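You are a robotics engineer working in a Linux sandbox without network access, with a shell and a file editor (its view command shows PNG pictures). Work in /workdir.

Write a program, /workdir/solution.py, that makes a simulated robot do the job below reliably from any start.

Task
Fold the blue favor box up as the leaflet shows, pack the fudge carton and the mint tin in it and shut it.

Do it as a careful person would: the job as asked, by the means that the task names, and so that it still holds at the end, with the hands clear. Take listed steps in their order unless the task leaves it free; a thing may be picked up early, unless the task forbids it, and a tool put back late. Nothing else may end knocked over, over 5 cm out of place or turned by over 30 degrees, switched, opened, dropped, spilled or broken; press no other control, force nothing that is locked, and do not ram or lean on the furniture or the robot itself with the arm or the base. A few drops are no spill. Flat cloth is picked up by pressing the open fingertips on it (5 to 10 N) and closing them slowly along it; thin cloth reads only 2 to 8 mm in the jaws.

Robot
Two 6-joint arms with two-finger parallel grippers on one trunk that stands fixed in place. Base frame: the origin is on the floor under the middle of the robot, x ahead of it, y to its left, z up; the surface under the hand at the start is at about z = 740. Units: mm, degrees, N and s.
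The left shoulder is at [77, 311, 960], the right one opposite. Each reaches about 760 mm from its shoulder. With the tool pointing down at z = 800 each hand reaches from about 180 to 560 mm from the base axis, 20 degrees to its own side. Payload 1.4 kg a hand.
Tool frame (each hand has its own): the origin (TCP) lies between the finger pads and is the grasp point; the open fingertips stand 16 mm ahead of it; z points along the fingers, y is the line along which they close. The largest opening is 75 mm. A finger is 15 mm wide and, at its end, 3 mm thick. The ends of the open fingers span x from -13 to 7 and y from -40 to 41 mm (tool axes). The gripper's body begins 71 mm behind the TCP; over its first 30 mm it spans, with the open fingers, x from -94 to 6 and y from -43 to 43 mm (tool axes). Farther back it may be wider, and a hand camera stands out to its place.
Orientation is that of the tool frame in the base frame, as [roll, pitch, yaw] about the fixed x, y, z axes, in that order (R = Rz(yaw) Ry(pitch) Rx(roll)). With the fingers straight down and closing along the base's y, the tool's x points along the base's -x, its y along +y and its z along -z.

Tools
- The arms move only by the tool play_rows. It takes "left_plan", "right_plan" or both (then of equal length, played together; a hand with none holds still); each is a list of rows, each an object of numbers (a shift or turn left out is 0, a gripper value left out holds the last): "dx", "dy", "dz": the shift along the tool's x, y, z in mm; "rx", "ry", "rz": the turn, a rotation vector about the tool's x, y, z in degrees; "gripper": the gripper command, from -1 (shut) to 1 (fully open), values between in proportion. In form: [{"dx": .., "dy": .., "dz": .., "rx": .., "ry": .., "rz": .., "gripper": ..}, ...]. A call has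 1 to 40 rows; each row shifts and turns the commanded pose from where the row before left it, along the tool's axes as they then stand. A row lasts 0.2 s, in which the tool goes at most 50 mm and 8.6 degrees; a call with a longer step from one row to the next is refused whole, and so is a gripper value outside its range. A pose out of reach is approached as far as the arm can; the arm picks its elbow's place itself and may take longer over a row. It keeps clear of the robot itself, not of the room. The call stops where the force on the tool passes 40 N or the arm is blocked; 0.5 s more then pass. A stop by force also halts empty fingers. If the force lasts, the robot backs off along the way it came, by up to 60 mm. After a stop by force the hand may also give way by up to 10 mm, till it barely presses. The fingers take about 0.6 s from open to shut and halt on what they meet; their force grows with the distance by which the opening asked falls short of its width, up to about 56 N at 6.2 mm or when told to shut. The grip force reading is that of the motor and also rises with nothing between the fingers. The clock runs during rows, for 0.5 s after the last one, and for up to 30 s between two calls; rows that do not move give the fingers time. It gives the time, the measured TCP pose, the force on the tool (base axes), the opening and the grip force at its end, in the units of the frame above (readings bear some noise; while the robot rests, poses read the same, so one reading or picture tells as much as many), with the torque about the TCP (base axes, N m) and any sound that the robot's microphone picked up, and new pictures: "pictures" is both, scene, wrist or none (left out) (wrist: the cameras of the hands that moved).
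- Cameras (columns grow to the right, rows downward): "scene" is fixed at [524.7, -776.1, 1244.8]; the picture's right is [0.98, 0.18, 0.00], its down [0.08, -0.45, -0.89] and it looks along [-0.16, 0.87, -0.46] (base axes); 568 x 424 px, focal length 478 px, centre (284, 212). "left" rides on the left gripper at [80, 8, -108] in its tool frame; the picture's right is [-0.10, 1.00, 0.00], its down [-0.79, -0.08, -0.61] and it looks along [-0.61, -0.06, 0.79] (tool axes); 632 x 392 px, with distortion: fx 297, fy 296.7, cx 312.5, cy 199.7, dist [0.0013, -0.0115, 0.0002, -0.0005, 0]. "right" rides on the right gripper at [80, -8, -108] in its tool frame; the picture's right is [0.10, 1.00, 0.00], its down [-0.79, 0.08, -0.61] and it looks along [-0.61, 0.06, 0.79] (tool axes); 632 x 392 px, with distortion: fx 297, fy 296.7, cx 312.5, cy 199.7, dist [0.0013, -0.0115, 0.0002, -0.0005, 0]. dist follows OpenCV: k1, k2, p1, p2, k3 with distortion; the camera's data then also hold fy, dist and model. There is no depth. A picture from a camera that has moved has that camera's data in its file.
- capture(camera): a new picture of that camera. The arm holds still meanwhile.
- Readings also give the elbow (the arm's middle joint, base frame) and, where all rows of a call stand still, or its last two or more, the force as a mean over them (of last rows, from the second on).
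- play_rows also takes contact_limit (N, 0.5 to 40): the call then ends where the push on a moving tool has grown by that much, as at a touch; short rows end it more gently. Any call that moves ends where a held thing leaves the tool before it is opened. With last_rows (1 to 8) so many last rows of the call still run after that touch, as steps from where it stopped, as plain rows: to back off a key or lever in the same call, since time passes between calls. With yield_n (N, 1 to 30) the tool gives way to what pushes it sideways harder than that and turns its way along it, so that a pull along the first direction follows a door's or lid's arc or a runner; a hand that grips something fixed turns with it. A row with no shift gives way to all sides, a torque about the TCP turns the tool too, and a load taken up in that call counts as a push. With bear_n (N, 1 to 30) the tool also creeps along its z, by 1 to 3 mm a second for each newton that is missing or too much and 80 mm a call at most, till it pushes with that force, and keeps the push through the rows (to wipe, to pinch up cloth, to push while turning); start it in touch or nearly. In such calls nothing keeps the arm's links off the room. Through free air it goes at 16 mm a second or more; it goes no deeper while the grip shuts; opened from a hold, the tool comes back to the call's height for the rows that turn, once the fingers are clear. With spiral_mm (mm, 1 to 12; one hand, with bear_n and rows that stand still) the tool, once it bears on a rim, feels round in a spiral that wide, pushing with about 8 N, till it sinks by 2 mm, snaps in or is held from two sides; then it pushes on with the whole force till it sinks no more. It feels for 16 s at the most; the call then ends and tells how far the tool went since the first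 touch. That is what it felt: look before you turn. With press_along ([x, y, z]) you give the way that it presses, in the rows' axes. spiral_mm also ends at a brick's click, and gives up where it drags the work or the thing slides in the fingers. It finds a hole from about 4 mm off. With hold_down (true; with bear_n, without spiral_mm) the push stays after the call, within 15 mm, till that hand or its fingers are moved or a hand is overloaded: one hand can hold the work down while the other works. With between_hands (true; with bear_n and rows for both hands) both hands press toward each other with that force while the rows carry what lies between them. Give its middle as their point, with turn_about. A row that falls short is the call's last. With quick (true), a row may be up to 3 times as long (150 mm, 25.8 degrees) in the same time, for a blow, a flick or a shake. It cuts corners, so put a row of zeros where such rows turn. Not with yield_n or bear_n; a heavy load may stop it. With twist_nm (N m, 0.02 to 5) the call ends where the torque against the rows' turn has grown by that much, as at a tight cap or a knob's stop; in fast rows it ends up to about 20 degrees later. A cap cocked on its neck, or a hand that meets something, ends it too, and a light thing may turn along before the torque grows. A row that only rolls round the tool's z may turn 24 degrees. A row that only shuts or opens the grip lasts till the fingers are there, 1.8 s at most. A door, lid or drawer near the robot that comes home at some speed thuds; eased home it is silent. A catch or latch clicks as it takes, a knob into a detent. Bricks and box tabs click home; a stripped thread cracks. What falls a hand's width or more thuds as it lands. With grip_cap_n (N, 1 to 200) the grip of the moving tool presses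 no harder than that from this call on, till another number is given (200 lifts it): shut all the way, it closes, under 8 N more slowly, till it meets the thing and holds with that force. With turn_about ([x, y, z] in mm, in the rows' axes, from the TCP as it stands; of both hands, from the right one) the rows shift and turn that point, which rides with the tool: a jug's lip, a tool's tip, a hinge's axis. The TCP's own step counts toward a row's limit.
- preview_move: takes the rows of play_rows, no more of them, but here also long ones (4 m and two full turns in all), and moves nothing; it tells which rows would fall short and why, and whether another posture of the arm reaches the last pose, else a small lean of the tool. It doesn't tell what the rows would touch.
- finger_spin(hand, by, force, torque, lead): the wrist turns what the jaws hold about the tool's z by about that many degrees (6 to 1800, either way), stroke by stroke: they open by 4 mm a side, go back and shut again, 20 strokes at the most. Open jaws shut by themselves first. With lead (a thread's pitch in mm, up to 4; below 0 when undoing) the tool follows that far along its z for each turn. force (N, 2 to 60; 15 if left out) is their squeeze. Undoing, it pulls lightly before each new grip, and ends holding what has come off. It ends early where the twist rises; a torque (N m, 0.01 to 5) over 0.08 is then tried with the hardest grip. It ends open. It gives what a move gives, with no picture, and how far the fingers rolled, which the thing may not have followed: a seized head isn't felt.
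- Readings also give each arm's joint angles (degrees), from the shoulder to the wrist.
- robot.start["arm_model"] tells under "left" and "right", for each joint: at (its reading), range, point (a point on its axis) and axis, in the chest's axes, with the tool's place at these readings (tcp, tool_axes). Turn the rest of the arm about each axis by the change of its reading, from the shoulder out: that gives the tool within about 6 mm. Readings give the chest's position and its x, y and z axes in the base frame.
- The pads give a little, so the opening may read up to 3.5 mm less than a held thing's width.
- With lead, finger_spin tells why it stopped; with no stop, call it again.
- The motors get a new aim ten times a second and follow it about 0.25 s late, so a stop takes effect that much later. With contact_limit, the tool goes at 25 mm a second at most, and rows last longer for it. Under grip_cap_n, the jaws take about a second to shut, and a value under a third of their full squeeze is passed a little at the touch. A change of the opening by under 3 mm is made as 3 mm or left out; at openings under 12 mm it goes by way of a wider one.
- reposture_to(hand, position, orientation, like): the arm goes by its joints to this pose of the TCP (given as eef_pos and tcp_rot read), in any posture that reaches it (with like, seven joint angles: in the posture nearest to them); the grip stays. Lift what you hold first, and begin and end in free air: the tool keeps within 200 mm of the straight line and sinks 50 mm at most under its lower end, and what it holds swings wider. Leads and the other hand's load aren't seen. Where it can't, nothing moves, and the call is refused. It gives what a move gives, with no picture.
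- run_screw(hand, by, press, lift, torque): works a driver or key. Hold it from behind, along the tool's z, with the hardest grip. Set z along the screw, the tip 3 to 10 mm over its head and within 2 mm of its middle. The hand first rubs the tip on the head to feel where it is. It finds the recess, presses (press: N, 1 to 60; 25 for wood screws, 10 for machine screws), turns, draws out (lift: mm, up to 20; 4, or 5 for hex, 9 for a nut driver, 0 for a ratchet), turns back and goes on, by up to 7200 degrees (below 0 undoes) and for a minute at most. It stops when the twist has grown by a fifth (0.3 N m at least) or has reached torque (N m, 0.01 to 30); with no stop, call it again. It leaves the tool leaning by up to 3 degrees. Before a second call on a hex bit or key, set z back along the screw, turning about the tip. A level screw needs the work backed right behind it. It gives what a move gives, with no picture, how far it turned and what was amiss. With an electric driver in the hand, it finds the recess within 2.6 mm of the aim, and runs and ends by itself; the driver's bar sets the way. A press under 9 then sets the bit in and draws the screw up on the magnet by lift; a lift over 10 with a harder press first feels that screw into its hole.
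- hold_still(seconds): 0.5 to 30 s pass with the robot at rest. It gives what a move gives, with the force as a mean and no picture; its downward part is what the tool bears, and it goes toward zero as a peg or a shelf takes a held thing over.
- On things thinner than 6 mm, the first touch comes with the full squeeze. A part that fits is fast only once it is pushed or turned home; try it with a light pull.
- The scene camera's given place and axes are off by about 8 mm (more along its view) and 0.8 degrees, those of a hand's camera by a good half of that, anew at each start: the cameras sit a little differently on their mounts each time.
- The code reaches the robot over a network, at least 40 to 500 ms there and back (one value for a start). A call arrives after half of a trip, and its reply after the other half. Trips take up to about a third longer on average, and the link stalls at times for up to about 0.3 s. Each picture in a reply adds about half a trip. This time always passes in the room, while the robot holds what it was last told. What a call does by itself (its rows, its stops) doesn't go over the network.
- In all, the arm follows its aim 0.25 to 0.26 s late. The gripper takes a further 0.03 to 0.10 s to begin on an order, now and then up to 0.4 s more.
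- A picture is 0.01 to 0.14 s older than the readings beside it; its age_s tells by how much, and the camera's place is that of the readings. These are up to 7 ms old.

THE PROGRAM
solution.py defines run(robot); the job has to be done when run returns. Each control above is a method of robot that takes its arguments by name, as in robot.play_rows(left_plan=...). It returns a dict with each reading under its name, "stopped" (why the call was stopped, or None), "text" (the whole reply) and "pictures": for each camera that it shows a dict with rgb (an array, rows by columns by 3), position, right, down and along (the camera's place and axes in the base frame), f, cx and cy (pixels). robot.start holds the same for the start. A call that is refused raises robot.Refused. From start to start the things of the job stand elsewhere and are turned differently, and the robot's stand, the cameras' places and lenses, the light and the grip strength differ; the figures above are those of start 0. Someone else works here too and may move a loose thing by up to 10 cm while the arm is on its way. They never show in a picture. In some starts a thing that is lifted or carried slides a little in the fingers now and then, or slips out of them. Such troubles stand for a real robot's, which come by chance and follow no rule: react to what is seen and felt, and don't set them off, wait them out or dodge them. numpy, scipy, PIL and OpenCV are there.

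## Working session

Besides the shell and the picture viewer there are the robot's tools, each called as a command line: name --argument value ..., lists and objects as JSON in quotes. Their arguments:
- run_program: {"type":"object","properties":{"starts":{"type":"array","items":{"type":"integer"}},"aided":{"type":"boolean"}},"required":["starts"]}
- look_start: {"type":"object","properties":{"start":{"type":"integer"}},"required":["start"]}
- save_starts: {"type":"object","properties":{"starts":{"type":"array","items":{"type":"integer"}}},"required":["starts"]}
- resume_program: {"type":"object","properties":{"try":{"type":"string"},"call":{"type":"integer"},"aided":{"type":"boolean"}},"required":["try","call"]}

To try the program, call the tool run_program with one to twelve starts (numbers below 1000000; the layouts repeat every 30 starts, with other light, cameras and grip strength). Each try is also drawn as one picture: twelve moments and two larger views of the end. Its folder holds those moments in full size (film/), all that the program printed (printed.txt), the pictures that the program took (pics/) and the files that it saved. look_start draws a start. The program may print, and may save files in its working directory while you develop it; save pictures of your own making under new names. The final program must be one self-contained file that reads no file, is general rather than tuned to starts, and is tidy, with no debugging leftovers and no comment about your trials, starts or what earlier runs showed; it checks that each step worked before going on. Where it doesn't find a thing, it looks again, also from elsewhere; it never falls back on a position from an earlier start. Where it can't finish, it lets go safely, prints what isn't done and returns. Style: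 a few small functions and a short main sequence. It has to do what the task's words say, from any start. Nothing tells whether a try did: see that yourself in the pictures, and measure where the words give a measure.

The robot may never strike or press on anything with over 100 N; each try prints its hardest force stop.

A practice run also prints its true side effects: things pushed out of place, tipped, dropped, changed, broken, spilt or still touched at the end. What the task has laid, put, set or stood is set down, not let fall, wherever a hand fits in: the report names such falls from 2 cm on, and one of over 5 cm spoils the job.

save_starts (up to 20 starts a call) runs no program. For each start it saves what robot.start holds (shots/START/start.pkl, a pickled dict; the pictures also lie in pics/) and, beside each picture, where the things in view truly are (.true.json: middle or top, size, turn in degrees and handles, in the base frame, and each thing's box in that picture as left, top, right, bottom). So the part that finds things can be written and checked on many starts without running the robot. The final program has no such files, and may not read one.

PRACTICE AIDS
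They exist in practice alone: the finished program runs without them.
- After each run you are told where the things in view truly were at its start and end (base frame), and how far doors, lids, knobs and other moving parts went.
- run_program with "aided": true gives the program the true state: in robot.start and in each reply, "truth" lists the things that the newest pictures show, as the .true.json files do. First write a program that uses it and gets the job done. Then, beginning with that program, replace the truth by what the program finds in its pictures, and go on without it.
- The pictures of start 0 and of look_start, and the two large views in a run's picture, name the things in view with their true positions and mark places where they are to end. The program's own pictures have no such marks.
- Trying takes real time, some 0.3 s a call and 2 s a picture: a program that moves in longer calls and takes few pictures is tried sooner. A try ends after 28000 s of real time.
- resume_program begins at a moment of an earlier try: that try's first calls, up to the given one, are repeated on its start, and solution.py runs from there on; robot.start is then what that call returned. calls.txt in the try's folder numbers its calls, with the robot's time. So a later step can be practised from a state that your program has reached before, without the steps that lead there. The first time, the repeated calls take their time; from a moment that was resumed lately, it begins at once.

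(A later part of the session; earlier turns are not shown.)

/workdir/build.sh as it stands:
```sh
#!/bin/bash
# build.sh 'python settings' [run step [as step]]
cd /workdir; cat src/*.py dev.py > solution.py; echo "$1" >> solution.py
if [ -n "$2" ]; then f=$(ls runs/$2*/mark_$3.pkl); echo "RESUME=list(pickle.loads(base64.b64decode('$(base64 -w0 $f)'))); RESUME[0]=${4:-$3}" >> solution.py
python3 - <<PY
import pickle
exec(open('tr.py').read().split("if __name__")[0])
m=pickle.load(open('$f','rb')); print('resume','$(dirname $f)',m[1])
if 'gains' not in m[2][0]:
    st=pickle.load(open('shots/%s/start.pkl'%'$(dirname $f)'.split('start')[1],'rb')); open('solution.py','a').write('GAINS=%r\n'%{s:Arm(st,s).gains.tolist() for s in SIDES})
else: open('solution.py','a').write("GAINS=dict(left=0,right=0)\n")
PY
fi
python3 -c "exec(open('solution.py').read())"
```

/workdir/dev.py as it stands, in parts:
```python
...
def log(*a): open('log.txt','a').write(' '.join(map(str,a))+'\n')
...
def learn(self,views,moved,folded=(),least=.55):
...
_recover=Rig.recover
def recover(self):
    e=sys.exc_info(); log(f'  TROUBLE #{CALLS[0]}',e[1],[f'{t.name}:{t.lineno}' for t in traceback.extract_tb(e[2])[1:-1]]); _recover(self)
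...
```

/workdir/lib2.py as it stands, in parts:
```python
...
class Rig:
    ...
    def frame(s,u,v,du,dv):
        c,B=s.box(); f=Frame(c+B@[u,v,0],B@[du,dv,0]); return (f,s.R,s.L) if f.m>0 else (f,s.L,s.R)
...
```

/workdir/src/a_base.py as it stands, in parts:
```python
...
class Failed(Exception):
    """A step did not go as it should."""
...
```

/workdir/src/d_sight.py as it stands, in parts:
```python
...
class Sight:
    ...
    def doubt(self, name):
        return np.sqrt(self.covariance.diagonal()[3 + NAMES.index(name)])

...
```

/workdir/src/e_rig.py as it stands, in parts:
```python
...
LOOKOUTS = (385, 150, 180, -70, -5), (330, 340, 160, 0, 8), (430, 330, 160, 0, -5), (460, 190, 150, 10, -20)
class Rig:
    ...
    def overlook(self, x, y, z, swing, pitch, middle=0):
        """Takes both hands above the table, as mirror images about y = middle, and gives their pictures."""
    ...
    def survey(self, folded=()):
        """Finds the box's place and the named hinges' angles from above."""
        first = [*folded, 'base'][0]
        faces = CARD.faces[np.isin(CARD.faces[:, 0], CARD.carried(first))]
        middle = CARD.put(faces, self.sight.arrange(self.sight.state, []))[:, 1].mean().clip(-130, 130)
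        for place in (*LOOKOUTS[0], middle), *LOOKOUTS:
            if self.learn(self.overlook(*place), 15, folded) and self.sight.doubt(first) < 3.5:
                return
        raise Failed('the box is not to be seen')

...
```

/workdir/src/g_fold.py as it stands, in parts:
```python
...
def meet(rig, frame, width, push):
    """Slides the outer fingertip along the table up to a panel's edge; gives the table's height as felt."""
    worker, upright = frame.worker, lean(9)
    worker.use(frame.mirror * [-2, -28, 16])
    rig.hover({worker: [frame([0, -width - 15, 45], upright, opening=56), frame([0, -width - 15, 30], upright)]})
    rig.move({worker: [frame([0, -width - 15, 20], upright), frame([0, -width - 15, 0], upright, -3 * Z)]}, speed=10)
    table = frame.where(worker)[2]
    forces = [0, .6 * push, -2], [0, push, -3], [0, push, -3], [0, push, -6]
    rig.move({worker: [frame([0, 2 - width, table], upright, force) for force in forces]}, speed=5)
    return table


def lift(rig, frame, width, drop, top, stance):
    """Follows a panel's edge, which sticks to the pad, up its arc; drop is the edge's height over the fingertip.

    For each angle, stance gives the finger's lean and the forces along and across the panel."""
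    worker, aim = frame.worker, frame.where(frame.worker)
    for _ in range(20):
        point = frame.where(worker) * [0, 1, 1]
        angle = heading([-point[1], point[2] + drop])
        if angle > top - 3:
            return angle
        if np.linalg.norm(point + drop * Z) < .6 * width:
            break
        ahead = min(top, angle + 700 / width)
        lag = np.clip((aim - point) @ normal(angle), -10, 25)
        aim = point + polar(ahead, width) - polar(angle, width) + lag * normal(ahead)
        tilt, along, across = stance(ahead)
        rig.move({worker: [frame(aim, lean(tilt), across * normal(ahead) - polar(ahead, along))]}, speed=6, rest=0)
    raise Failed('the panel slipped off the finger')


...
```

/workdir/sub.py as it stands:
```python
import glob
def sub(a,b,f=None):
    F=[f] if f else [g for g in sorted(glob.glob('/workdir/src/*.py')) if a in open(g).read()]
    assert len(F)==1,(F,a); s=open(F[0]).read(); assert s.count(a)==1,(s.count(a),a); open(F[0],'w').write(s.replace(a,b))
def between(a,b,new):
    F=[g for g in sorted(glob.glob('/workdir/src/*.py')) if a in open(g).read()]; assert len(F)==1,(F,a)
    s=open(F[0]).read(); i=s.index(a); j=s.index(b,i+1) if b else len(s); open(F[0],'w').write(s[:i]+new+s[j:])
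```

```bash
cd /workdir; python3 - <<'E'
from sub import *
sub("frame([0, -width - 15, 20], upright), frame([0, -width - 15, 0], upright, -3 * Z)]}, speed=10)","frame([0, -width - 15, 15], upright), frame([0, -width - 15, 0], upright, -7 * Z)]}, speed=10)")
sub("forces = [0, .6 * push, -2], [0, push, -3], [0, push, -3], [0, push, -6]","forces = [0, .6 * push, -5], [0, push, -5], [0, push, -5], [0, push, -6]")
sub('''        if angle > top - 3:
            return angle
        if np.linalg.norm(point + drop * Z) < .6 * width:
            break
''','''        if np.linalg.norm(point + drop * Z) < .65 * width or angle > top + 25:
            break
        if angle > top - 3:
            return
''')
E
./build.sh "VERB=2; KEEP=1; WATCH=('meet','nip')"
```

```text
(no output)
```

run_program --starts '[1,2,3]' --aided true

```text
start 1: the program ran to its end; ended at 1386 s after 570 calls; force stops 0; side effects: none; picture: runs/092_start1/film.png
truly, at the start (base frame, mm): blue favor box middle [307.0, 9.0, 741.0], turned 163.0 degrees; fudge carton middle [498.0, 347.0, 749.0], turned 131.0 degrees; blue favor box inside top [306.0, 8.0, 743.0], turned 163.0 degrees; mint tin middle [530.0, -217.0, 749.0], turned -54.0 degrees; red plug middle [390.0, -795.0, 747.0], turned -90.0 degrees; blue favor box lid flap middle [235.0, -227.0, 741.0], turned to -0.0 degrees (shut 90.0, open 0.0); blue favor box left lid wing middle [353.0, -185.0, 741.0], turned to 0.0 degrees (shut 90.0, open 0.0); blue favor box lid middle [258.0, -153.0, 741.0], turned to 0.0 degrees (shut 90.0, open 0.0); blue favor box inner wall middle [349.0, 148.0, 741.0], turned to -0.0 degrees (shut 90.0, open 0.0); blue favor box right front ear middle [225.0, 126.0, 741.0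], turned to -0.0 degrees (shut 90.0, open 0.0); blue favor box wall top middle [340.0, 121.0, 741.0], turned to -0.0 degrees (shut 90.0, open 0.0); blue favor box left back ear middle [389.0, -106.0, 741.0], turned to 0.0 degrees (shut 90.0, open 0.0)
truly, at the end (base frame, mm): blue favor box wall top middle [360.0, 113.0, 793.0], turned to 84.2 degrees (shut 90.0, open 0.0); blue favor box front wall middle [360.0, 117.0, 767.0], turned to 89.5 degrees (shut 90.0, open 0.0); blue favor box inner wall middle [361.0, 109.0, 768.0], turned to 94.9 degrees (shut 90.0, open 0.0); blue favor box lid flap middle [361.0, 105.0, 768.0], turned to 85.9 degrees (shut 90.0, open 0.0); blue favor box back wall middle [375.0, -7.0, 767.0], turned to 87.6 degrees (shut 90.0, open 0.0); blue favor box lid middle [369.0, 48.0, 791.0], turned to 93.9 degrees (shut 90.0, open 0.0); blue favor box left lid wing middle [449.0, 61.0, 772.0], turned to 93.2 degrees (shut 90.0, open 0.0); blue favor box left side middle [453.0, 66.0, 767.0], turned to 91.1 degrees (shut 90.0, open 0.0); blue favor box right lid wing middle [288.0, 41.0, 772.0], turned to 94.3 degrees (shut 90.0, open 0.0); blue favor box right side middle [282.0, 44.0, 767.0], turned to 90.3 degrees (shut 90.0, open 0.0); leaflet middle [727.0, 158.0, 873.0], turned -80.0 degrees
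truly, parts that move: blue favor box lid flap turns from 90 (shut) to 0 (open) degrees: -0 at the start, -0 to 103.9 on the way, 85.9 at the end; blue favor box left lid wing turns from 90 (shut) to 0 (open) degrees: 0 at the start, 0 to 156.7 on the way, 93.2 at the end; blue favor box lid turns from 90 (shut) to 0 (open) degrees: 0 at the start, -0.1 to 93.9 on the way, 93.9 at the end; blue favor box inner wall turns from 90 (shut) to 0 (open) degrees: -0 at the start, -0.7 to 111.7 on the way, 94.9 at the end; blue favor box right front ear turns from 90 (shut) to 0 (open) degrees: -0 at the start, -30.2 to 149.9 on the way, 89.6 at the end; blue favor box wall top turns from 90 (shut) to 0 (open) degrees: -0 at the start, -0 to 97.9 on the way, 84.2 at the end; blue favor box left back ear turns from 90 (shut) to 0 (open) degrees: 0 at the start, -28.8 to 147.9 on the way, 89.5 at the end; blue favor box front wall turns from 90 (shut) to 0 (open) degrees: -0 at the start, -0 to 90.5 on the way, 89.5 at the end
The box is folded, packed and shut.

start 2: the program ran to its end; ended at 1731 s after 718 calls; force stops 0; side effects: none; picture: runs/092_start2/film.png
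truly, at the start (base frame, mm): blue favor box middle [390.0, -116.0, 741.0], turned -52.0 degrees; fudge carton middle [298.0, 129.0, 749.0], turned 153.0 degrees; blue favor box inside top [391.0, -115.0, 743.0], turned -52.0 degrees; mint tin middle [475.0, -373.0, 749.0], turned -26.0 degrees; blue favor box inner wall middle [277.0, -206.0, 741.0], turned to -0.0 degrees (shut 90.0, open 0.0); blue favor box wall top middle [299.0, -188.0, 741.0], turned to -0.0 degrees (shut 90.0, open 0.0); blue favor box right front ear middle [391.0, -258.0, 741.0], turned to -0.0 degrees (shut 90.0, open 0.0); blue favor box front wall middle [321.0, -170.0, 741.0], turned to -0.0 degrees (shut 90.0, open 0.0); blue favor box right side middle [460.0, -204.0, 741.0], turned to -0.0 degrees (shut 90.0, open 0.0); blue favor box left front ear middle [252.0, -83.0, 741.0], turned to -0.0 degrees (shut 90.0, open 0.0); blue favor box left side middle [320.0, -28.0, 741.0], turned to -0.0 degrees (shut 90.0, open 0.0); blue favor box right back ear middle [527.0, -150.0, 741.0], turned to 0.0 degrees (shut 90.0, open 0.0); blue favor box back wall middle [458.0, -62.0, 741.0], turned to -0.0 degrees (shut 90.0, open 0.0); blue favor box left back ear middle [388.0, 26.0, 741.0], turned to 0.0 degrees (shut 90.0, open 0.0); blue favor box left lid wing middle [462.0, 70.0, 741.0], turned to 0.0 degrees (shut 90.0, open 0.0); blue favor box lid middle [522.0, -11.0, 741.0], turned to -0.0 degrees (shut 90.0, open 0.0)
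truly, at the end (base frame, mm): blue favor box middle [375.0, 179.0, 741.0], turned 158.0 degrees; fudge carton middle [403.0, 155.0, 752.0], turned 69.0 degrees; blue favor box inside top [374.0, 178.0, 743.0], turned 158.0 degrees; mint tin middle [335.0, 182.0, 752.0], turned 78.0 degrees; blue favor box left lid wing middle [414.0, 59.0, 835.0], turned to 94.5 degrees (shut 90.0, open 0.0); blue favor box left side middle [455.0, 147.0, 767.0], turned to 90.3 degrees (shut 90.0, open 0.0); blue favor box left back ear middle [407.0, 102.0, 767.0], turned to 87.1 degrees (shut 90.0, open 0.0); blue favor box lid flap middle [335.0, 79.0, 891.0], turned to 80.5 degrees (shut 90.0, open 0.0); blue favor box lid middle [333.0, 73.0, 828.0], turned to 38.9 degrees (shut 90.0, open 0.0); blue favor box wall top middle [396.0, 234.0, 792.0], turned to 92.5 degrees (shut 90.0, open 0.0); blue favor box back wall middle [345.0, 103.0, 757.0], turned to 38.1 degrees (shut 90.0, open 0.0); blue favor box front wall middle [398.0, 237.0, 767.0], turned to 89.5 degrees (shut 90.0, open 0.0); blue favor box right back ear middle [299.0, 145.0, 767.0], turned to 88.1 degrees (shut 90.0, open 0.0); blue favor box right lid wing middle [263.0, 119.0, 835.0], turned to 91.3 degrees (shut 90.0, open 0.0); blue favor box right side middle [295.0, 211.0, 767.0], turned to 90.3 degrees (shut 90.0, open 0.0); leaflet middle [768.0, -83.0, 873.0], turned -107.0 degrees
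truly, parts that move: blue favor box inner wall turns from 90 (shut) to 0 (open) degrees: -0 at the start, -0 to 104.2 on the way, 86.7 at the end; blue favor box wall top turns from 90 (shut) to 0 (open) degrees: -0 at the start, -0 to 97.9 on the way, 92.5 at the end; blue favor box right front ear turns from 90 (shut) to 0 (open) degrees: -0 at the start, -63.4 to 149.8 on the way, 89.6 at the end; blue favor box front wall turns from 90 (shut) to 0 (open) degrees: -0 at the start, -0.2 to 90.5 on the way, 89.5 at the end; blue favor box right side turns from 90 (shut) to 0 (open) degrees: -0 at the start, -0 to 157.2 on the way, 90.3 at the end; blue favor box left front ear turns from 90 (shut) to 0 (open) degrees: -0 at the start, -62.4 to 149.8 on the way, 89.6 at the end; blue favor box left side turns from 90 (shut) to 0 (open) degrees: -0 at the start, -0 to 157 on the way, 90.3 at the end; blue favor box right back ear turns from 90 (shut) to 0 (open) degrees: 0 at the start, -66.6 to 148.9 on the way, 88.1 at the end
Trouble while trying to fold the back wall and the lid and the lid flap: the box is not to be seen
Trouble while trying to fold the back wall and the lid and the lid flap: the box is not to be seen
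Trouble while trying to fold the back wall and the lid and the lid flap: the box is not where it was
The job is not finished: could not fold the back wall and the lid and the lid flap.

start 3: the program ran to its end; ended at 895 s after 401 calls; force stops 0; side effects: none; picture: runs/092_start3/film.png
truly, at the start (base frame, mm): blue favor box middle [499.0, 109.0, 741.0], turned -162.0 degrees; fudge carton middle [491.0, 451.0, 749.0], turned 168.0 degrees; blue favor box inside top [500.0, 108.0, 743.0], turned -162.0 degrees; mint tin middle [437.0, -222.0, 749.0], turned 112.0 degrees; blue favor box right front ear middle [366.0, 159.0, 741.0], turned to -0.0 degrees (shut 90.0, open 0.0); blue favor box inner wall middle [455.0, 247.0, 741.0], turned to -0.0 degrees (shut 90.0, open 0.0); blue favor box wall top middle [464.0, 220.0, 741.0], turned to -0.0 degrees (shut 90.0, open 0.0); blue favor box front wall middle [473.0, 192.0, 741.0], turned to -0.0 degrees (shut 90.0, open 0.0); blue favor box right side middle [393.0, 75.0, 741.0], turned to -0.0 degrees (shut 90.0, open 0.0); blue favor box right back ear middle [419.0, -7.0, 741.0], turned to 0.0 degrees (shut 90.0, open 0.0); blue favor box right lid wing middle [456.0, -85.0, 741.0], turned to 0.0 degrees (shut 90.0, open 0.0); blue favor box left front ear middle [580.0, 227.0, 741.0], turned to -0.0 degrees (shut 90.0, open 0.0); blue favor box back wall middle [526.0, 26.0, 741.0], turned to -0.0 degrees (shut 90.0, open 0.0); blue favor box left side middle [606.0, 143.0, 741.0], turned to -0.0 degrees (shut 90.0, open 0.0); blue favor box lid middle [551.0, -52.0, 741.0], turned to -0.0 degrees (shut 90.0, open 0.0); blue favor box lid flap middle [574.0, -126.0, 741.0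], turned to 0.0 degrees (shut 90.0, open 0.0)
truly, at the end (base frame, mm): blue favor box middle [362.0, 82.0, 742.0], turned 178.0 degrees; fudge carton middle [491.0, 451.0, 749.0], turned 168.0 degrees; mint tin middle [331.0, -414.0, 749.0], turned 100.0 degrees; blue favor box wall top middle [364.0, 141.0, 793.0], turned to 82.8 degrees (shut 90.0, open 0.0); blue favor box left side middle [448.0, 79.0, 768.0], turned to 91.0 degrees (shut 90.0, open 0.0); blue favor box front wall middle [364.0, 144.0, 767.0], turned to 89.5 degrees (shut 90.0, open 0.0); blue favor box left lid wing middle [455.0, -94.0, 742.0], turned to 0.3 degrees (shut 90.0, open 0.0); blue favor box lid flap middle [351.0, -164.0, 742.0], turned to 0.2 degrees (shut 90.0, open 0.0); blue favor box lid middle [354.0, -87.0, 741.0], turned to 0.8 degrees (shut 90.0, open 0.0); blue favor box left back ear middle [417.0, 20.0, 767.0], turned to 86.7 degrees (shut 90.0, open 0.0); blue favor box right side middle [276.0, 86.0, 768.0], turned to 90.9 degrees (shut 90.0, open 0.0); blue favor box back wall middle [358.0, -5.0, 742.0], turned to -1.2 degrees (shut 90.0, open 0.0); blue favor box right lid wing middle [254.0, -86.0, 742.0], turned to 0.4 degrees (shut 90.0, open 0.0); blue favor box right back ear middle [256.0, 5.0, 768.0], turned to -35.4 degrees (shut 90.0, open 0.0); leaflet middle [870.0, 7.0, 873.0], turned -101.0 degrees
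truly, parts that move: blue favor box right front ear turns from 90 (shut) to 0 (open) degrees: -0 at the start, -63.2 to 150.5 on the way, 89.6 at the end; blue favor box inner wall turns from 90 (shut) to 0 (open) degrees: -0 at the start, -0.8 to 109.5 on the way, 96.3 at the end; blue favor box wall top turns from 90 (shut) to 0 (open) degrees: -0 at the start, -0 to 98.7 on the way, 82.8 at the end; blue favor box front wall turns from 90 (shut) to 0 (open) degrees: -0 at the start, -0.1 to 90.5 on the way, 89.5 at the end; blue favor box right side turns from 90 (shut) to 0 (open) degrees: -0 at the start, -0 to 157.1 on the way, 90.9 at the end; blue favor box right back ear turns from 90 (shut) to 0 (open) degrees: 0 at the start, -66.2 to 0.2 on the way, -35.4 at the end; blue favor box right lid wing turns from 90 (shut) to 0 (open) degrees: 0 at the start, 0 to 0.5 on the way, 0.4 at the end; blue favor box left front ear turns from 90 (shut) to 0 (open) degrees: -0 at the start, -28.5 to 150.6 on the way, 89.6 at the end
Trouble while trying to fold the right front ear: the box is not to be seen
Trouble while trying to fold the right back ear: the box is not to be seen
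Trouble while trying to fold the right back ear: the box is not to be seen
Trouble while trying to fold the right back ear: the box is not to be seen
Trouble while trying to fold the right back ear: the box is not to be seen
Trouble while trying to fold the right back ear: the box is not to be seen
Trouble while trying to fold the right back ear: the box is not to be seen
The job is not finished: could not fold the right back ear.
```

```bash
cd /workdir; cat > lg2.sh <<'E'
#!/bin/bash
# lg2.sh RUNDIRPREFIX FROMSTEP [TOSTEP] : tidy log of some steps
for d in /workdir/runs/$1*; do echo $d; awk -v a=$2 -v b=${3:-99} '/^== /{s=$2} s>=a&&s<=b' $d/log.txt | sed -E 's/\.( +|\])/\1/g; s/\[ +/[/g; s/  +/ /g; s/-0\b/0/g; s/ (wt|iw)=[0-9-]+\/[0-9]+//g; s/; the commanded pose is now the measured one//' | cut -c1-220; grep -A22 Traceback $d/printed.txt; done; true
E
chmod +x lg2.sh; ./lg2.sh 092_start2 17 | head -40; ./lg2.sh 092_start3 4 10 | grep -E "step|==|TROUB|overb" | head -60
```

```text
/workdir/runs/092_start2
== 17 fold the back wall and the lid and the lid flap call 536 t 1257
 #538 step lr ok 0.83 [358 39 460] err [-5 -1 -1] bw=26/32 lid=9/0 lf=54/58 4s
 #540 lower_lid l ok 0.60 [359 39 460] err [-4 -1 -1] bw=27/32 lid=9/0 lf=54/58 0s
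 #574 step lr ok 0.82 [357 52 457] err [-5 -1 -1] bw=43/49 lid=48/40 lf=65/72 4s
 #577 carry l ok 0.81 [356 51 457] err [-6 -2 -1] 0s
 #586 bring lr ok 0.82 [364 37 458] err [-4 -2 0] 1s
 #588 lower_lid l ok 0.65 [364 37 458] err [-4 -2 0] 0s
 #622 step lr ok 0.73 [355 73 454] err [-4 -3 -1] bw=65/50 lid=6/41 lf=61/77 rlw=88/93 4s
 #625 carry l ok 0.81 [354 73 455] err [-5 -3 0] bw=69/50 lid=6/41 lf=61/77 rlw=88/93 0s
 #634 bring lr ok 0.65 [362 35 458] err [-3 -3 -1] bw=67/49 lid=7/40 lf=62/77 1s
 #636 lower_lid l ok 0.60 [361 36 458] err [-4 -2 -1] bw=67/49 lid=7/40 lf=62/77 0s
 ! stop stopped in row 7 (left hand): the held thing left the tool
 #671 step lr FAIL 0.22 [326 177 197] err [-49 -2 129] bw=51/62 lid=61/42 lf=61/73 9s
 #673 step lr FAIL 0.15 [353 142 261] err [-22 -37 -167] bw=91/51 lid=41/42 lf=60/73 8s
 #675 step lr FAIL 0.33 [353 142 261] err [-22 -37 -167] bw=32/51 lid=46/42 lf=60/73 7s
 #677 step lr FAIL 0.49 [382 147 336] err [7 -32 -92] bw=46/51 lid=125/42 lf=125/73 6s
 #679 step lr ok 0.75 [383 152 338] err [8 -27 -90] bw=77/51 lid=99/42 lf=99/73 2s
 TROUBLE #679 the box is not to be seen ['step:1220']
 #687 step lr FAIL 0.30 [383 152 338] err [8 -27 -90] bw=55/51 lid=31/42 lf=60/73 9s
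 #689 step lr FAIL 0.27 [383 152 338] err [8 -27 -90] bw=84/51 lid=-6/42 lf=60/73 8s
 #691 step lr FAIL 0.36 [383 152 338] err [8 -27 -90] bw=20/51 lid=89/42 lf=89/73 7s
 #693 step lr FAIL 0.54 [383 152 338] err [8 -27 -90] bw=13/51 lid=88/42 lf=88/73 5s
 #695 step lr ok 0.74 [382 151 338] err [7 -28 -90] bw=85/51 lid=92/42 lf=92/73 2s
 TROUBLE #695 the box is not to be seen ['step:1220']
 #703 step lr FAIL 0.31 [382 151 338] err [7 -28 -90] bw=40/51 lid=51/42 lf=60/73 8s
 #705 step lr FAIL 0.30 [382 151 338] err [7 -28 -90] bw=85/51 lid=-9/42 lf=60/73 7s
 #707 step lr FAIL 0.37 [382 151 338] err [7 -28 -90] bw=18/51 lid=89/42 lf=89/73 6s
 #709 step lr ok 0.60 [381 145 338] err [6 -34 -90] bw=76/51 lid=79/42 lf=78/73 rs=82/90 2s
 #712 carry l FAIL 0.37 [381 145 338] err [6 -34 -90] bw=76/33 lid=79/40 lf=78/107 rs=82/90 2s
 TROUBLE #712 the box is not where it was ['step:1223', 'bring:858', 'carry:842']
END call 718 t 1731.1 pics 127
== 4 fold the left side call 41 t 84
 #43 step lr ok 0.93 [490 113 108] err [-9 4 0] ls=0/0 2s
 #103 step lr ok 0.86 [447 -8 1] err [-9 3 0] ls=87/87 2s
== 5 fold the right side call 103 t 241
 #105 step lr ok 0.82 [445 -9 1] err [-11 2 0] rs=-1/0 2s
 #141 step lr ok 0.76 [446 -7 1] err [-10 4 0] rs=92/93 rfe=-16/-34 rbe=-13/-36 1s
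== 6 fold the left front ear call 141 t 325
 #143 step lr ok 0.75 [445 -7 1] err [-11 4 0] lfe=-13/-13 rfe=-22/-34 rbe=-22/-36 1s
 #183 step lr ok 0.83 [345 83 89] err [-12 3 0] lfe=90/89 1s
== 7 fold the right front ear call 183 t 432
 #185 step lr ok 0.82 [345 83 89] err [-12 3 0] rfe=-36/-34 1s
 #187 step lr ok 0.85 [346 84 89] err [-11 4 0] rfe=-36/-34 1s
 #189 step lr ok 0.90 [345 84 89] err [-12 4 0] rfe=-35/-34 1s
 #191 step lr ok 0.88 [346 84 89] err [-11 4 0] rfe=-35/-34 1s
 #193 step lr ok 0.78 [348 83 89] err [-9 3 0] rfe=-16/-34 1s
 TROUBLE #193 the box is not to be seen ['step:1220']
 #201 step lr ok 0.80 [345 83 89] err [-12 3 0] rfe=-34/-34 1s
 #203 step lr ok 0.86 [345 85 89] err [-12 5 0] rfe=-34/-34 1s
 #205 step lr ok 0.90 [345 84 89] err [-12 4 0] rfe=-34/-34 1s
 #221 step lr ok 0.85 [343 85 90] err [-11 3 0] rfe=90/89 1s
== 8 fold the front wall and the wall top and the inner wall call 221 t 527
 #223 step lr ok 0.84 [342 85 90] err [-12 3 0] fw=-3/0 4s
 #255 step lr ok 0.81 [343 85 90] err [-11 3 0] fw=21/23 4s
 #287 step lr ok 0.77 [343 84 90] err [-11 2 0] fw=90/90 4s
== 9 fold the left back ear call 287 t 659
 #289 step lr ok 0.83 [343 85 90] err [-11 3 0] lbe=-14/-13 1s
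 #305 step lr ok 0.89 [349 84 88] err [-13 2 0] lbe=87/87 1s
== 10 fold the right back ear call 305 t 715
 #307 step lr ok 0.89 [350 85 88] err [-12 3 0] rbe=-36/-35 1s
 #309 step lr ok 0.88 [350 85 88] err [-12 3 0] rbe=-36/-35 1s
 #311 step lr ok 0.86 [351 87 88] err [-11 5 0] rbe=-36/-35 1s
 #313 step lr ok 0.79 [351 86 88] err [-11 4 0] rbe=-36/-35 1s
 #315 step lr ok 0.72 [352 84 88] err [-10 2 0] rbe=-36/-35 1s
 TROUBLE #315 the box is not to be seen ['step:1220']
 #323 step lr ok 0.88 [350 85 88] err [-12 3 0] rbe=-39/-35 1s
 #325 step lr ok 0.89 [349 84 88] err [-13 2 0] rbe=-39/-35 1s
 #327 step lr ok 0.83 [351 86 88] err [-11 4 0] rbe=-39/-35 1s
 #329 step lr ok 0.81 [351 86 88] err [-11 4 0] rbe=-39/-35 1s
 #331 step lr ok 0.74 [352 84 88] err [-10 2 0] fw=85/90 rbe=-39/-35 1s
 TROUBLE #331 the box is not to be seen ['step:1220']
 #339 step lr ok 0.88 [350 85 88] err [-12 3 0] rbe=-41/-35 1s
 #341 step lr ok 0.88 [350 85 88] err [-12 3 0] rbe=-40/-35 1s
 #343 step lr ok 0.84 [350 86 88] err [-12 4 0] rbe=-40/-35 1s
 #345 step lr ok 0.80 [351 86 88] err [-11 4 0] rbe=-40/-35 1s
 #347 step lr ok 0.71 [351 85 88] err [-11 3 0] rbe=-40/-35 1s
 TROUBLE #347 the box is not to be seen ['step:1220']
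 #355 step lr ok 0.89 [350 85 88] err [-12 3 0] rbe=-39/-35 1s
 #357 step lr ok 0.90 [350 85 88] err [-12 3 0] rbe=-38/-35 1s
 #359 step lr ok 0.83 [351 86 88] err [-11 4 0] rbe=-38/-35 1s
 #361 step lr ok 0.82 [351 85 88] err [-11 3 0] rbe=-38/-35 1s
 #363 step lr ok 0.73 [351 84 88] err [-11 2 0] rbe=-38/-35 1s
 TROUBLE #363 the box is not to be seen ['step:1220']
 #371 step lr ok 0.89 [350 85 88] err [-12 3 0] rbe=-40/-35 1s
 #373 step lr ok 0.88 [350 85 88] err [-12 3 0] rbe=-39/-35 1s
 #375 step lr ok 0.83 [350 86 88] err [-12 4 0] rbe=-39/-35 1s
 #377 step lr ok 0.81 [351 86 88] err [-11 4 0] rbe=-39/-35 1s
 #379 step lr ok 0.75 [352 85 88] err [-10 3 0] rbe=-38/-35 1s
 TROUBLE #379 the box is not to be seen ['step:1220']
 #387 step lr ok 0.89 [350 85 88] err [-12 3 0] rbe=-38/-35 1s
 #389 step lr ok 0.90 [351 85 88] err [-11 3 0] rbe=-41/-35 1s
```

View /workdir/runs/092_start1/film.png

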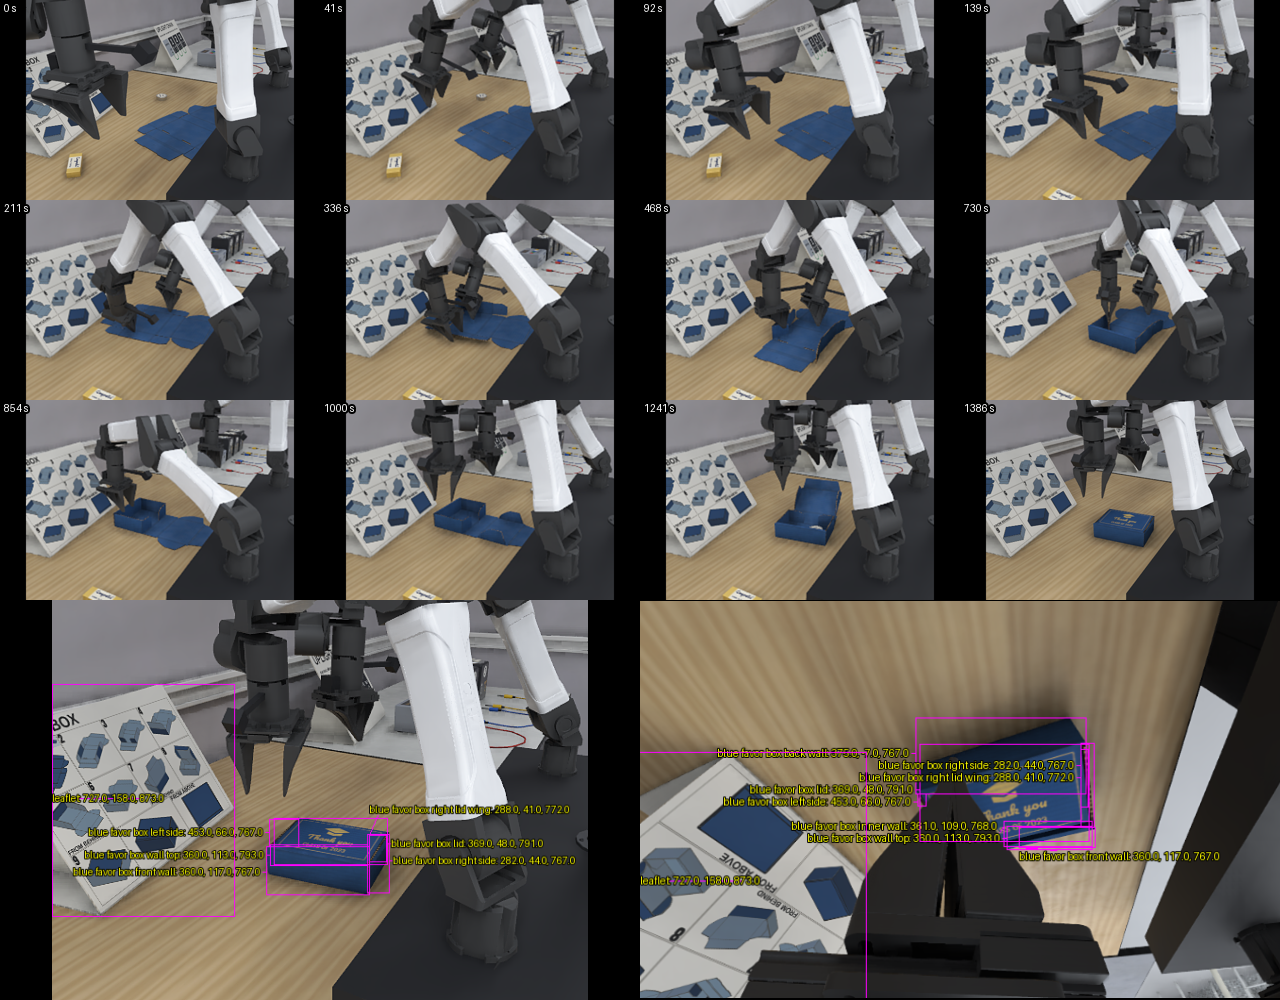

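```bash
cd /workdir; ls -ld --time-style=full-iso runs/08[5-9]* runs/09* | awk '{print $7,$9}'; python3 - <<'E'
from sub import *
between("        for place in (*LOOKOUTS[0], middle), *LOOKOUTS:","    def recover(self):",'''        views = []
        for place in (*LOOKOUTS[0], middle), *LOOKOUTS[::-1]:
            views = views[-2:] + self.overlook(*place)
            if not self.learn(views, 15, folded):
                views = []
            elif self.sight.doubt(first) < 4 or len(views) > 2:
                return
        raise Failed('the box is not to be seen')

''')
sub("views = views[-2:] + self.overlook(*place)","views += self.overlook(*place)")
sub("*LOOKOUTS[::-1]:","*LOOKOUTS[1:], LOOKOUTS[0]:")
E
./build.sh "VERB=2; KEEP=1; TRIES=1; WATCH=('lower_lid','tuck_flap')" 092_start2 17
```

```text
05:43:48.430351186 runs/085_start22
05:49:14.242364928 runs/086_start22
05:54:12.462377506 runs/087_start1
06:04:45.842404221 runs/087_start2
06:04:10.610402735 runs/087_start3
06:10:55.454419811 runs/088_start2
06:18:05.386437945 runs/089_start2
06:22:17.886448595 runs/090_start2
06:26:24.890459013 runs/091_start2
06:43:24.934502037 runs/092_start1
06:48:51.194515798 runs/092_start2
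06:37:56.398488180 runs/092_start3
resume runs/092_start2 536
```

resume_program --try "runs/092_start2" --call 536 --aided true

```text
start 2: the program ran to its end; ended at 1343 s after 36 calls; force stops 0; side effects: none; picture: runs/093_start2/film.png
truly, at the start (base frame, mm): blue favor box middle [390.0, -116.0, 741.0], turned -52.0 degrees; fudge carton middle [298.0, 129.0, 749.0], turned 153.0 degrees; blue favor box inside top [391.0, -115.0, 743.0], turned -52.0 degrees; mint tin middle [475.0, -373.0, 749.0], turned -26.0 degrees; blue favor box inner wall middle [277.0, -206.0, 741.0], turned to -0.0 degrees (shut 90.0, open 0.0); blue favor box wall top middle [299.0, -188.0, 741.0], turned to -0.0 degrees (shut 90.0, open 0.0); blue favor box right front ear middle [391.0, -258.0, 741.0], turned to -0.0 degrees (shut 90.0, open 0.0); blue favor box front wall middle [321.0, -170.0, 741.0], turned to -0.0 degrees (shut 90.0, open 0.0); blue favor box right side middle [460.0, -204.0, 741.0], turned to -0.0 degrees (shut 90.0, open 0.0); blue favor box left front ear middle [252.0, -83.0, 741.0], turned to -0.0 degrees (shut 90.0, open 0.0); blue favor box left side middle [320.0, -28.0, 741.0], turned to -0.0 degrees (shut 90.0, open 0.0); blue favor box right back ear middle [527.0, -150.0, 741.0], turned to 0.0 degrees (shut 90.0, open 0.0); blue favor box back wall middle [458.0, -62.0, 741.0], turned to -0.0 degrees (shut 90.0, open 0.0); blue favor box left back ear middle [388.0, 26.0, 741.0], turned to 0.0 degrees (shut 90.0, open 0.0); blue favor box left lid wing middle [462.0, 70.0, 741.0], turned to 0.0 degrees (shut 90.0, open 0.0); blue favor box lid middle [522.0, -11.0, 741.0], turned to -0.0 degrees (shut 90.0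, open 0.0)
truly, at the end (base frame, mm): blue favor box middle [365.0, 44.0, 741.0], turned -171.0 degrees; fudge carton middle [400.0, 44.0, 752.0], turned 100.0 degrees; mint tin middle [329.0, 37.0, 752.0], turned 108.0 degrees; blue favor box wall top middle [356.0, 102.0, 792.0], turned to 94.0 degrees (shut 90.0, open 0.0); blue favor box lid middle [366.0, 37.0, 790.0], turned to 94.5 degrees (shut 90.0, open 0.0); blue favor box lid flap middle [357.0, 94.0, 767.0], turned to 85.2 degrees (shut 90.0, open 0.0); blue favor box inner wall middle [356.0, 98.0, 767.0], turned to 85.2 degrees (shut 90.0, open 0.0); blue favor box front wall middle [355.0, 105.0, 767.0], turned to 89.5 degrees (shut 90.0, open 0.0); blue favor box right side middle [279.0, 31.0, 767.0], turned to 90.4 degrees (shut 90.0, open 0.0); blue favor box back wall middle [374.0, -18.0, 767.0], turned to 87.7 degrees (shut 90.0, open 0.0); blue favor box left lid wing middle [445.0, 52.0, 772.0], turned to 95.3 degrees (shut 90.0, open 0.0); blue favor box left side middle [450.0, 58.0, 767.0], turned to 90.4 degrees (shut 90.0, open 0.0); blue favor box right back ear middle [317.0, -23.0, 767.0], turned to 89.5 degrees (shut 90.0, open 0.0); blue favor box left back ear middle [431.0, -5.0, 767.0], turned to 89.5 degrees (shut 90.0, open 0.0); leaflet middle [768.0, -83.0, 873.0], turned -107.0 degrees
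truly, parts that move: blue favor box inner wall turns from 90 (shut) to 0 (open) degrees: -0 at the start, -0 to 104.2 on the way, 85.2 at the end; blue favor box wall top turns from 90 (shut) to 0 (open) degrees: -0 at the start, -0 to 97.9 on the way, 94 at the end; blue favor box right front ear turns from 90 (shut) to 0 (open) degrees: -0 at the start, -63.4 to 149.8 on the way, 89.6 at the end; blue favor box front wall turns from 90 (shut) to 0 (open) degrees: -0 at the start, -0.2 to 90.5 on the way, 89.5 at the end; blue favor box right side turns from 90 (shut) to 0 (open) degrees: -0 at the start, -0 to 157.2 on the way, 90.4 at the end; blue favor box left front ear turns from 90 (shut) to 0 (open) degrees: -0 at the start, -62.4 to 149.8 on the way, 89.6 at the end; blue favor box left side turns from 90 (shut) to 0 (open) degrees: -0 at the start, -0 to 157 on the way, 90.4 at the end; blue favor box right back ear turns from 90 (shut) to 0 (open) degrees: 0 at the start, -66.6 to 148.9 on the way, 89.5 at the end
The job is not finished: could not fold the back wall and the lid and the lid flap.
```

```bash
cd /workdir; ./lg2.sh 093 17
```

```text
/workdir/runs/093_start2
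== 17 fold the back wall and the lid and the lid flap call 536 t 0
 #538 step lr ok 0.85 [358 39 461] err [-5 -1 0] bw=28/32 lid=6/0 lf=55/58 4s
 539 lower_lid:4 l[-6 106 73] d[-6 2 -2] w0 F[1 1 3] fw=90 wt=95 iw=84 bw=32 lf=58 ls=90 lfe=90 lbe=87 llw=96 rs=90 rfe=90 rbe=88 rlw=94
 #540 lower_lid l ok 0.55 [358 39 460] err [-5 -1 -1] bw=28/32 lid=6/0 0s
 541 lower_lid:6 r[-24 -223 46] d[-4 1 -7] w0 F[-3 5 1]
 543 lower_lid:8 l[-1 104 62] d[-1 0 0] w0 F[-3 1 2] r[-18 -124 54] d[2 -1 1] w0 F[3 -3 -3]
 544 lower_lid:9 l[0 105 49] d[0 1 -7] w0 F[-3 4 16]
 545 lower_lid:12 r[-21 -32 132] d[-1 2 4] w0 F[0 -2 -4] bw=74 lid=6
 546 lower_lid:12 r[-21 16 130] d[-1 1 -1] w0 F[-5 -4 2] bw=90 lid=13
 547 lower_lid:12 r[-21 42 117] d[-1 -1 -3] w0 F[-4 -4 2] lid=35 rbe=90
 548 lower_lid:12 r[-21 62 97] d[-1 -2 -4] w0 F[-3 -4 4] lid=56
 550 lower_lid:13 r[-21 63 97] d[-1 -1 -3] w0 F[1 -2 -2]
 551 lower_lid:14 l[2 165 70] d[2 0 0] w0 F[-1 -2 -3]
 552 lower_lid:15 l[2 165 114] d[2 0 -1] w0 F[-1 -2 -4] r[-20 70 94] d[0 1 2] w0 F[-3 -4 3] lid=59
 555 lower_lid:16 r[-20 44 82] d[0 0 0] w0 F[-5 -1 3] lid=56 lbe=90
 557 tuck_flap:14 l[1 99 115] d[1 -1 -2] w46 F[0 0 -3]
 558 tuck_flap:15 l[0 101 94] d[0 3 1] w46 F[0 0 3] lid=60 lf=66
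 559 tuck_flap:16 r[0 -26 44] d[0 -4 0] w0 F[0 0 2]
 561 tuck_flap:17 r[1 -3 44] d[1 0 0] w0 F[-5 0 2]
 562 tuck_flap:19 l[-1 95 88] d[-1 1 -2] w46 F[4 -4 0] r[0 -1 44] d[0 2 0] w0 F[-5 -1 2] bw=87 lid=67 lf=76
 563 tuck_flap:19 l[0 87 88] d[0 -1 2] w46 F[0 3 3] r[0 0 45] d[0 3 1] w0 F[-5 -3 2] lid=65 lf=92
 564 tuck_flap:19 l[-1 81 86] d[-1 -3 3] w46 F[-5 8 2] r[0 0 44] d[0 3 0] w0 F[-5 -4 2] lf=109
 565 tuck_flap:19 l[-1 82 77] d[-1 -4 4] w46 F[4 -2 0] r[1 0 44] d[1 3 0] w0 F[-4 -4 2] lid=72 lf=111
 566 tuck_flap:19 l[0 85 68] d[0 -4 2] w46 F[3 -1 -1] r[0 0 44] d[0 3 0] w0 F[-5 -4 3] lid=78 lf=109
 567 tuck_flap:21 l[1 85 68] d[1 -3 6] w47 F[-4 8 4] r[1 -1 44] d[1 2 0] w0 F[-4 -2 2] lf=106
 568 tuck_flap:21 l[1 91 62] d[1 -3 3] w53 F[-4 4 2] r[3 -2 44] d[3 1 0] w0 F[-4 -1 1] lid=84 lf=93
 569 tuck_flap:21 l[0 93 52] d[0 -1 0] w53 F[-4 5 4] r[3 -2 44] d[3 1 0] w0 F[-3 -2 2] lid=94 lf=86
 571 tuck_flap:23 r[2 -64 121] d[2 -4 1] w0 F[0 1 -4]
 572 tuck_flap:24 l[-1 93 110] d[3 1 0] w53 F[0 0 -2]
END call 572 t 1342.6 pics 2
```

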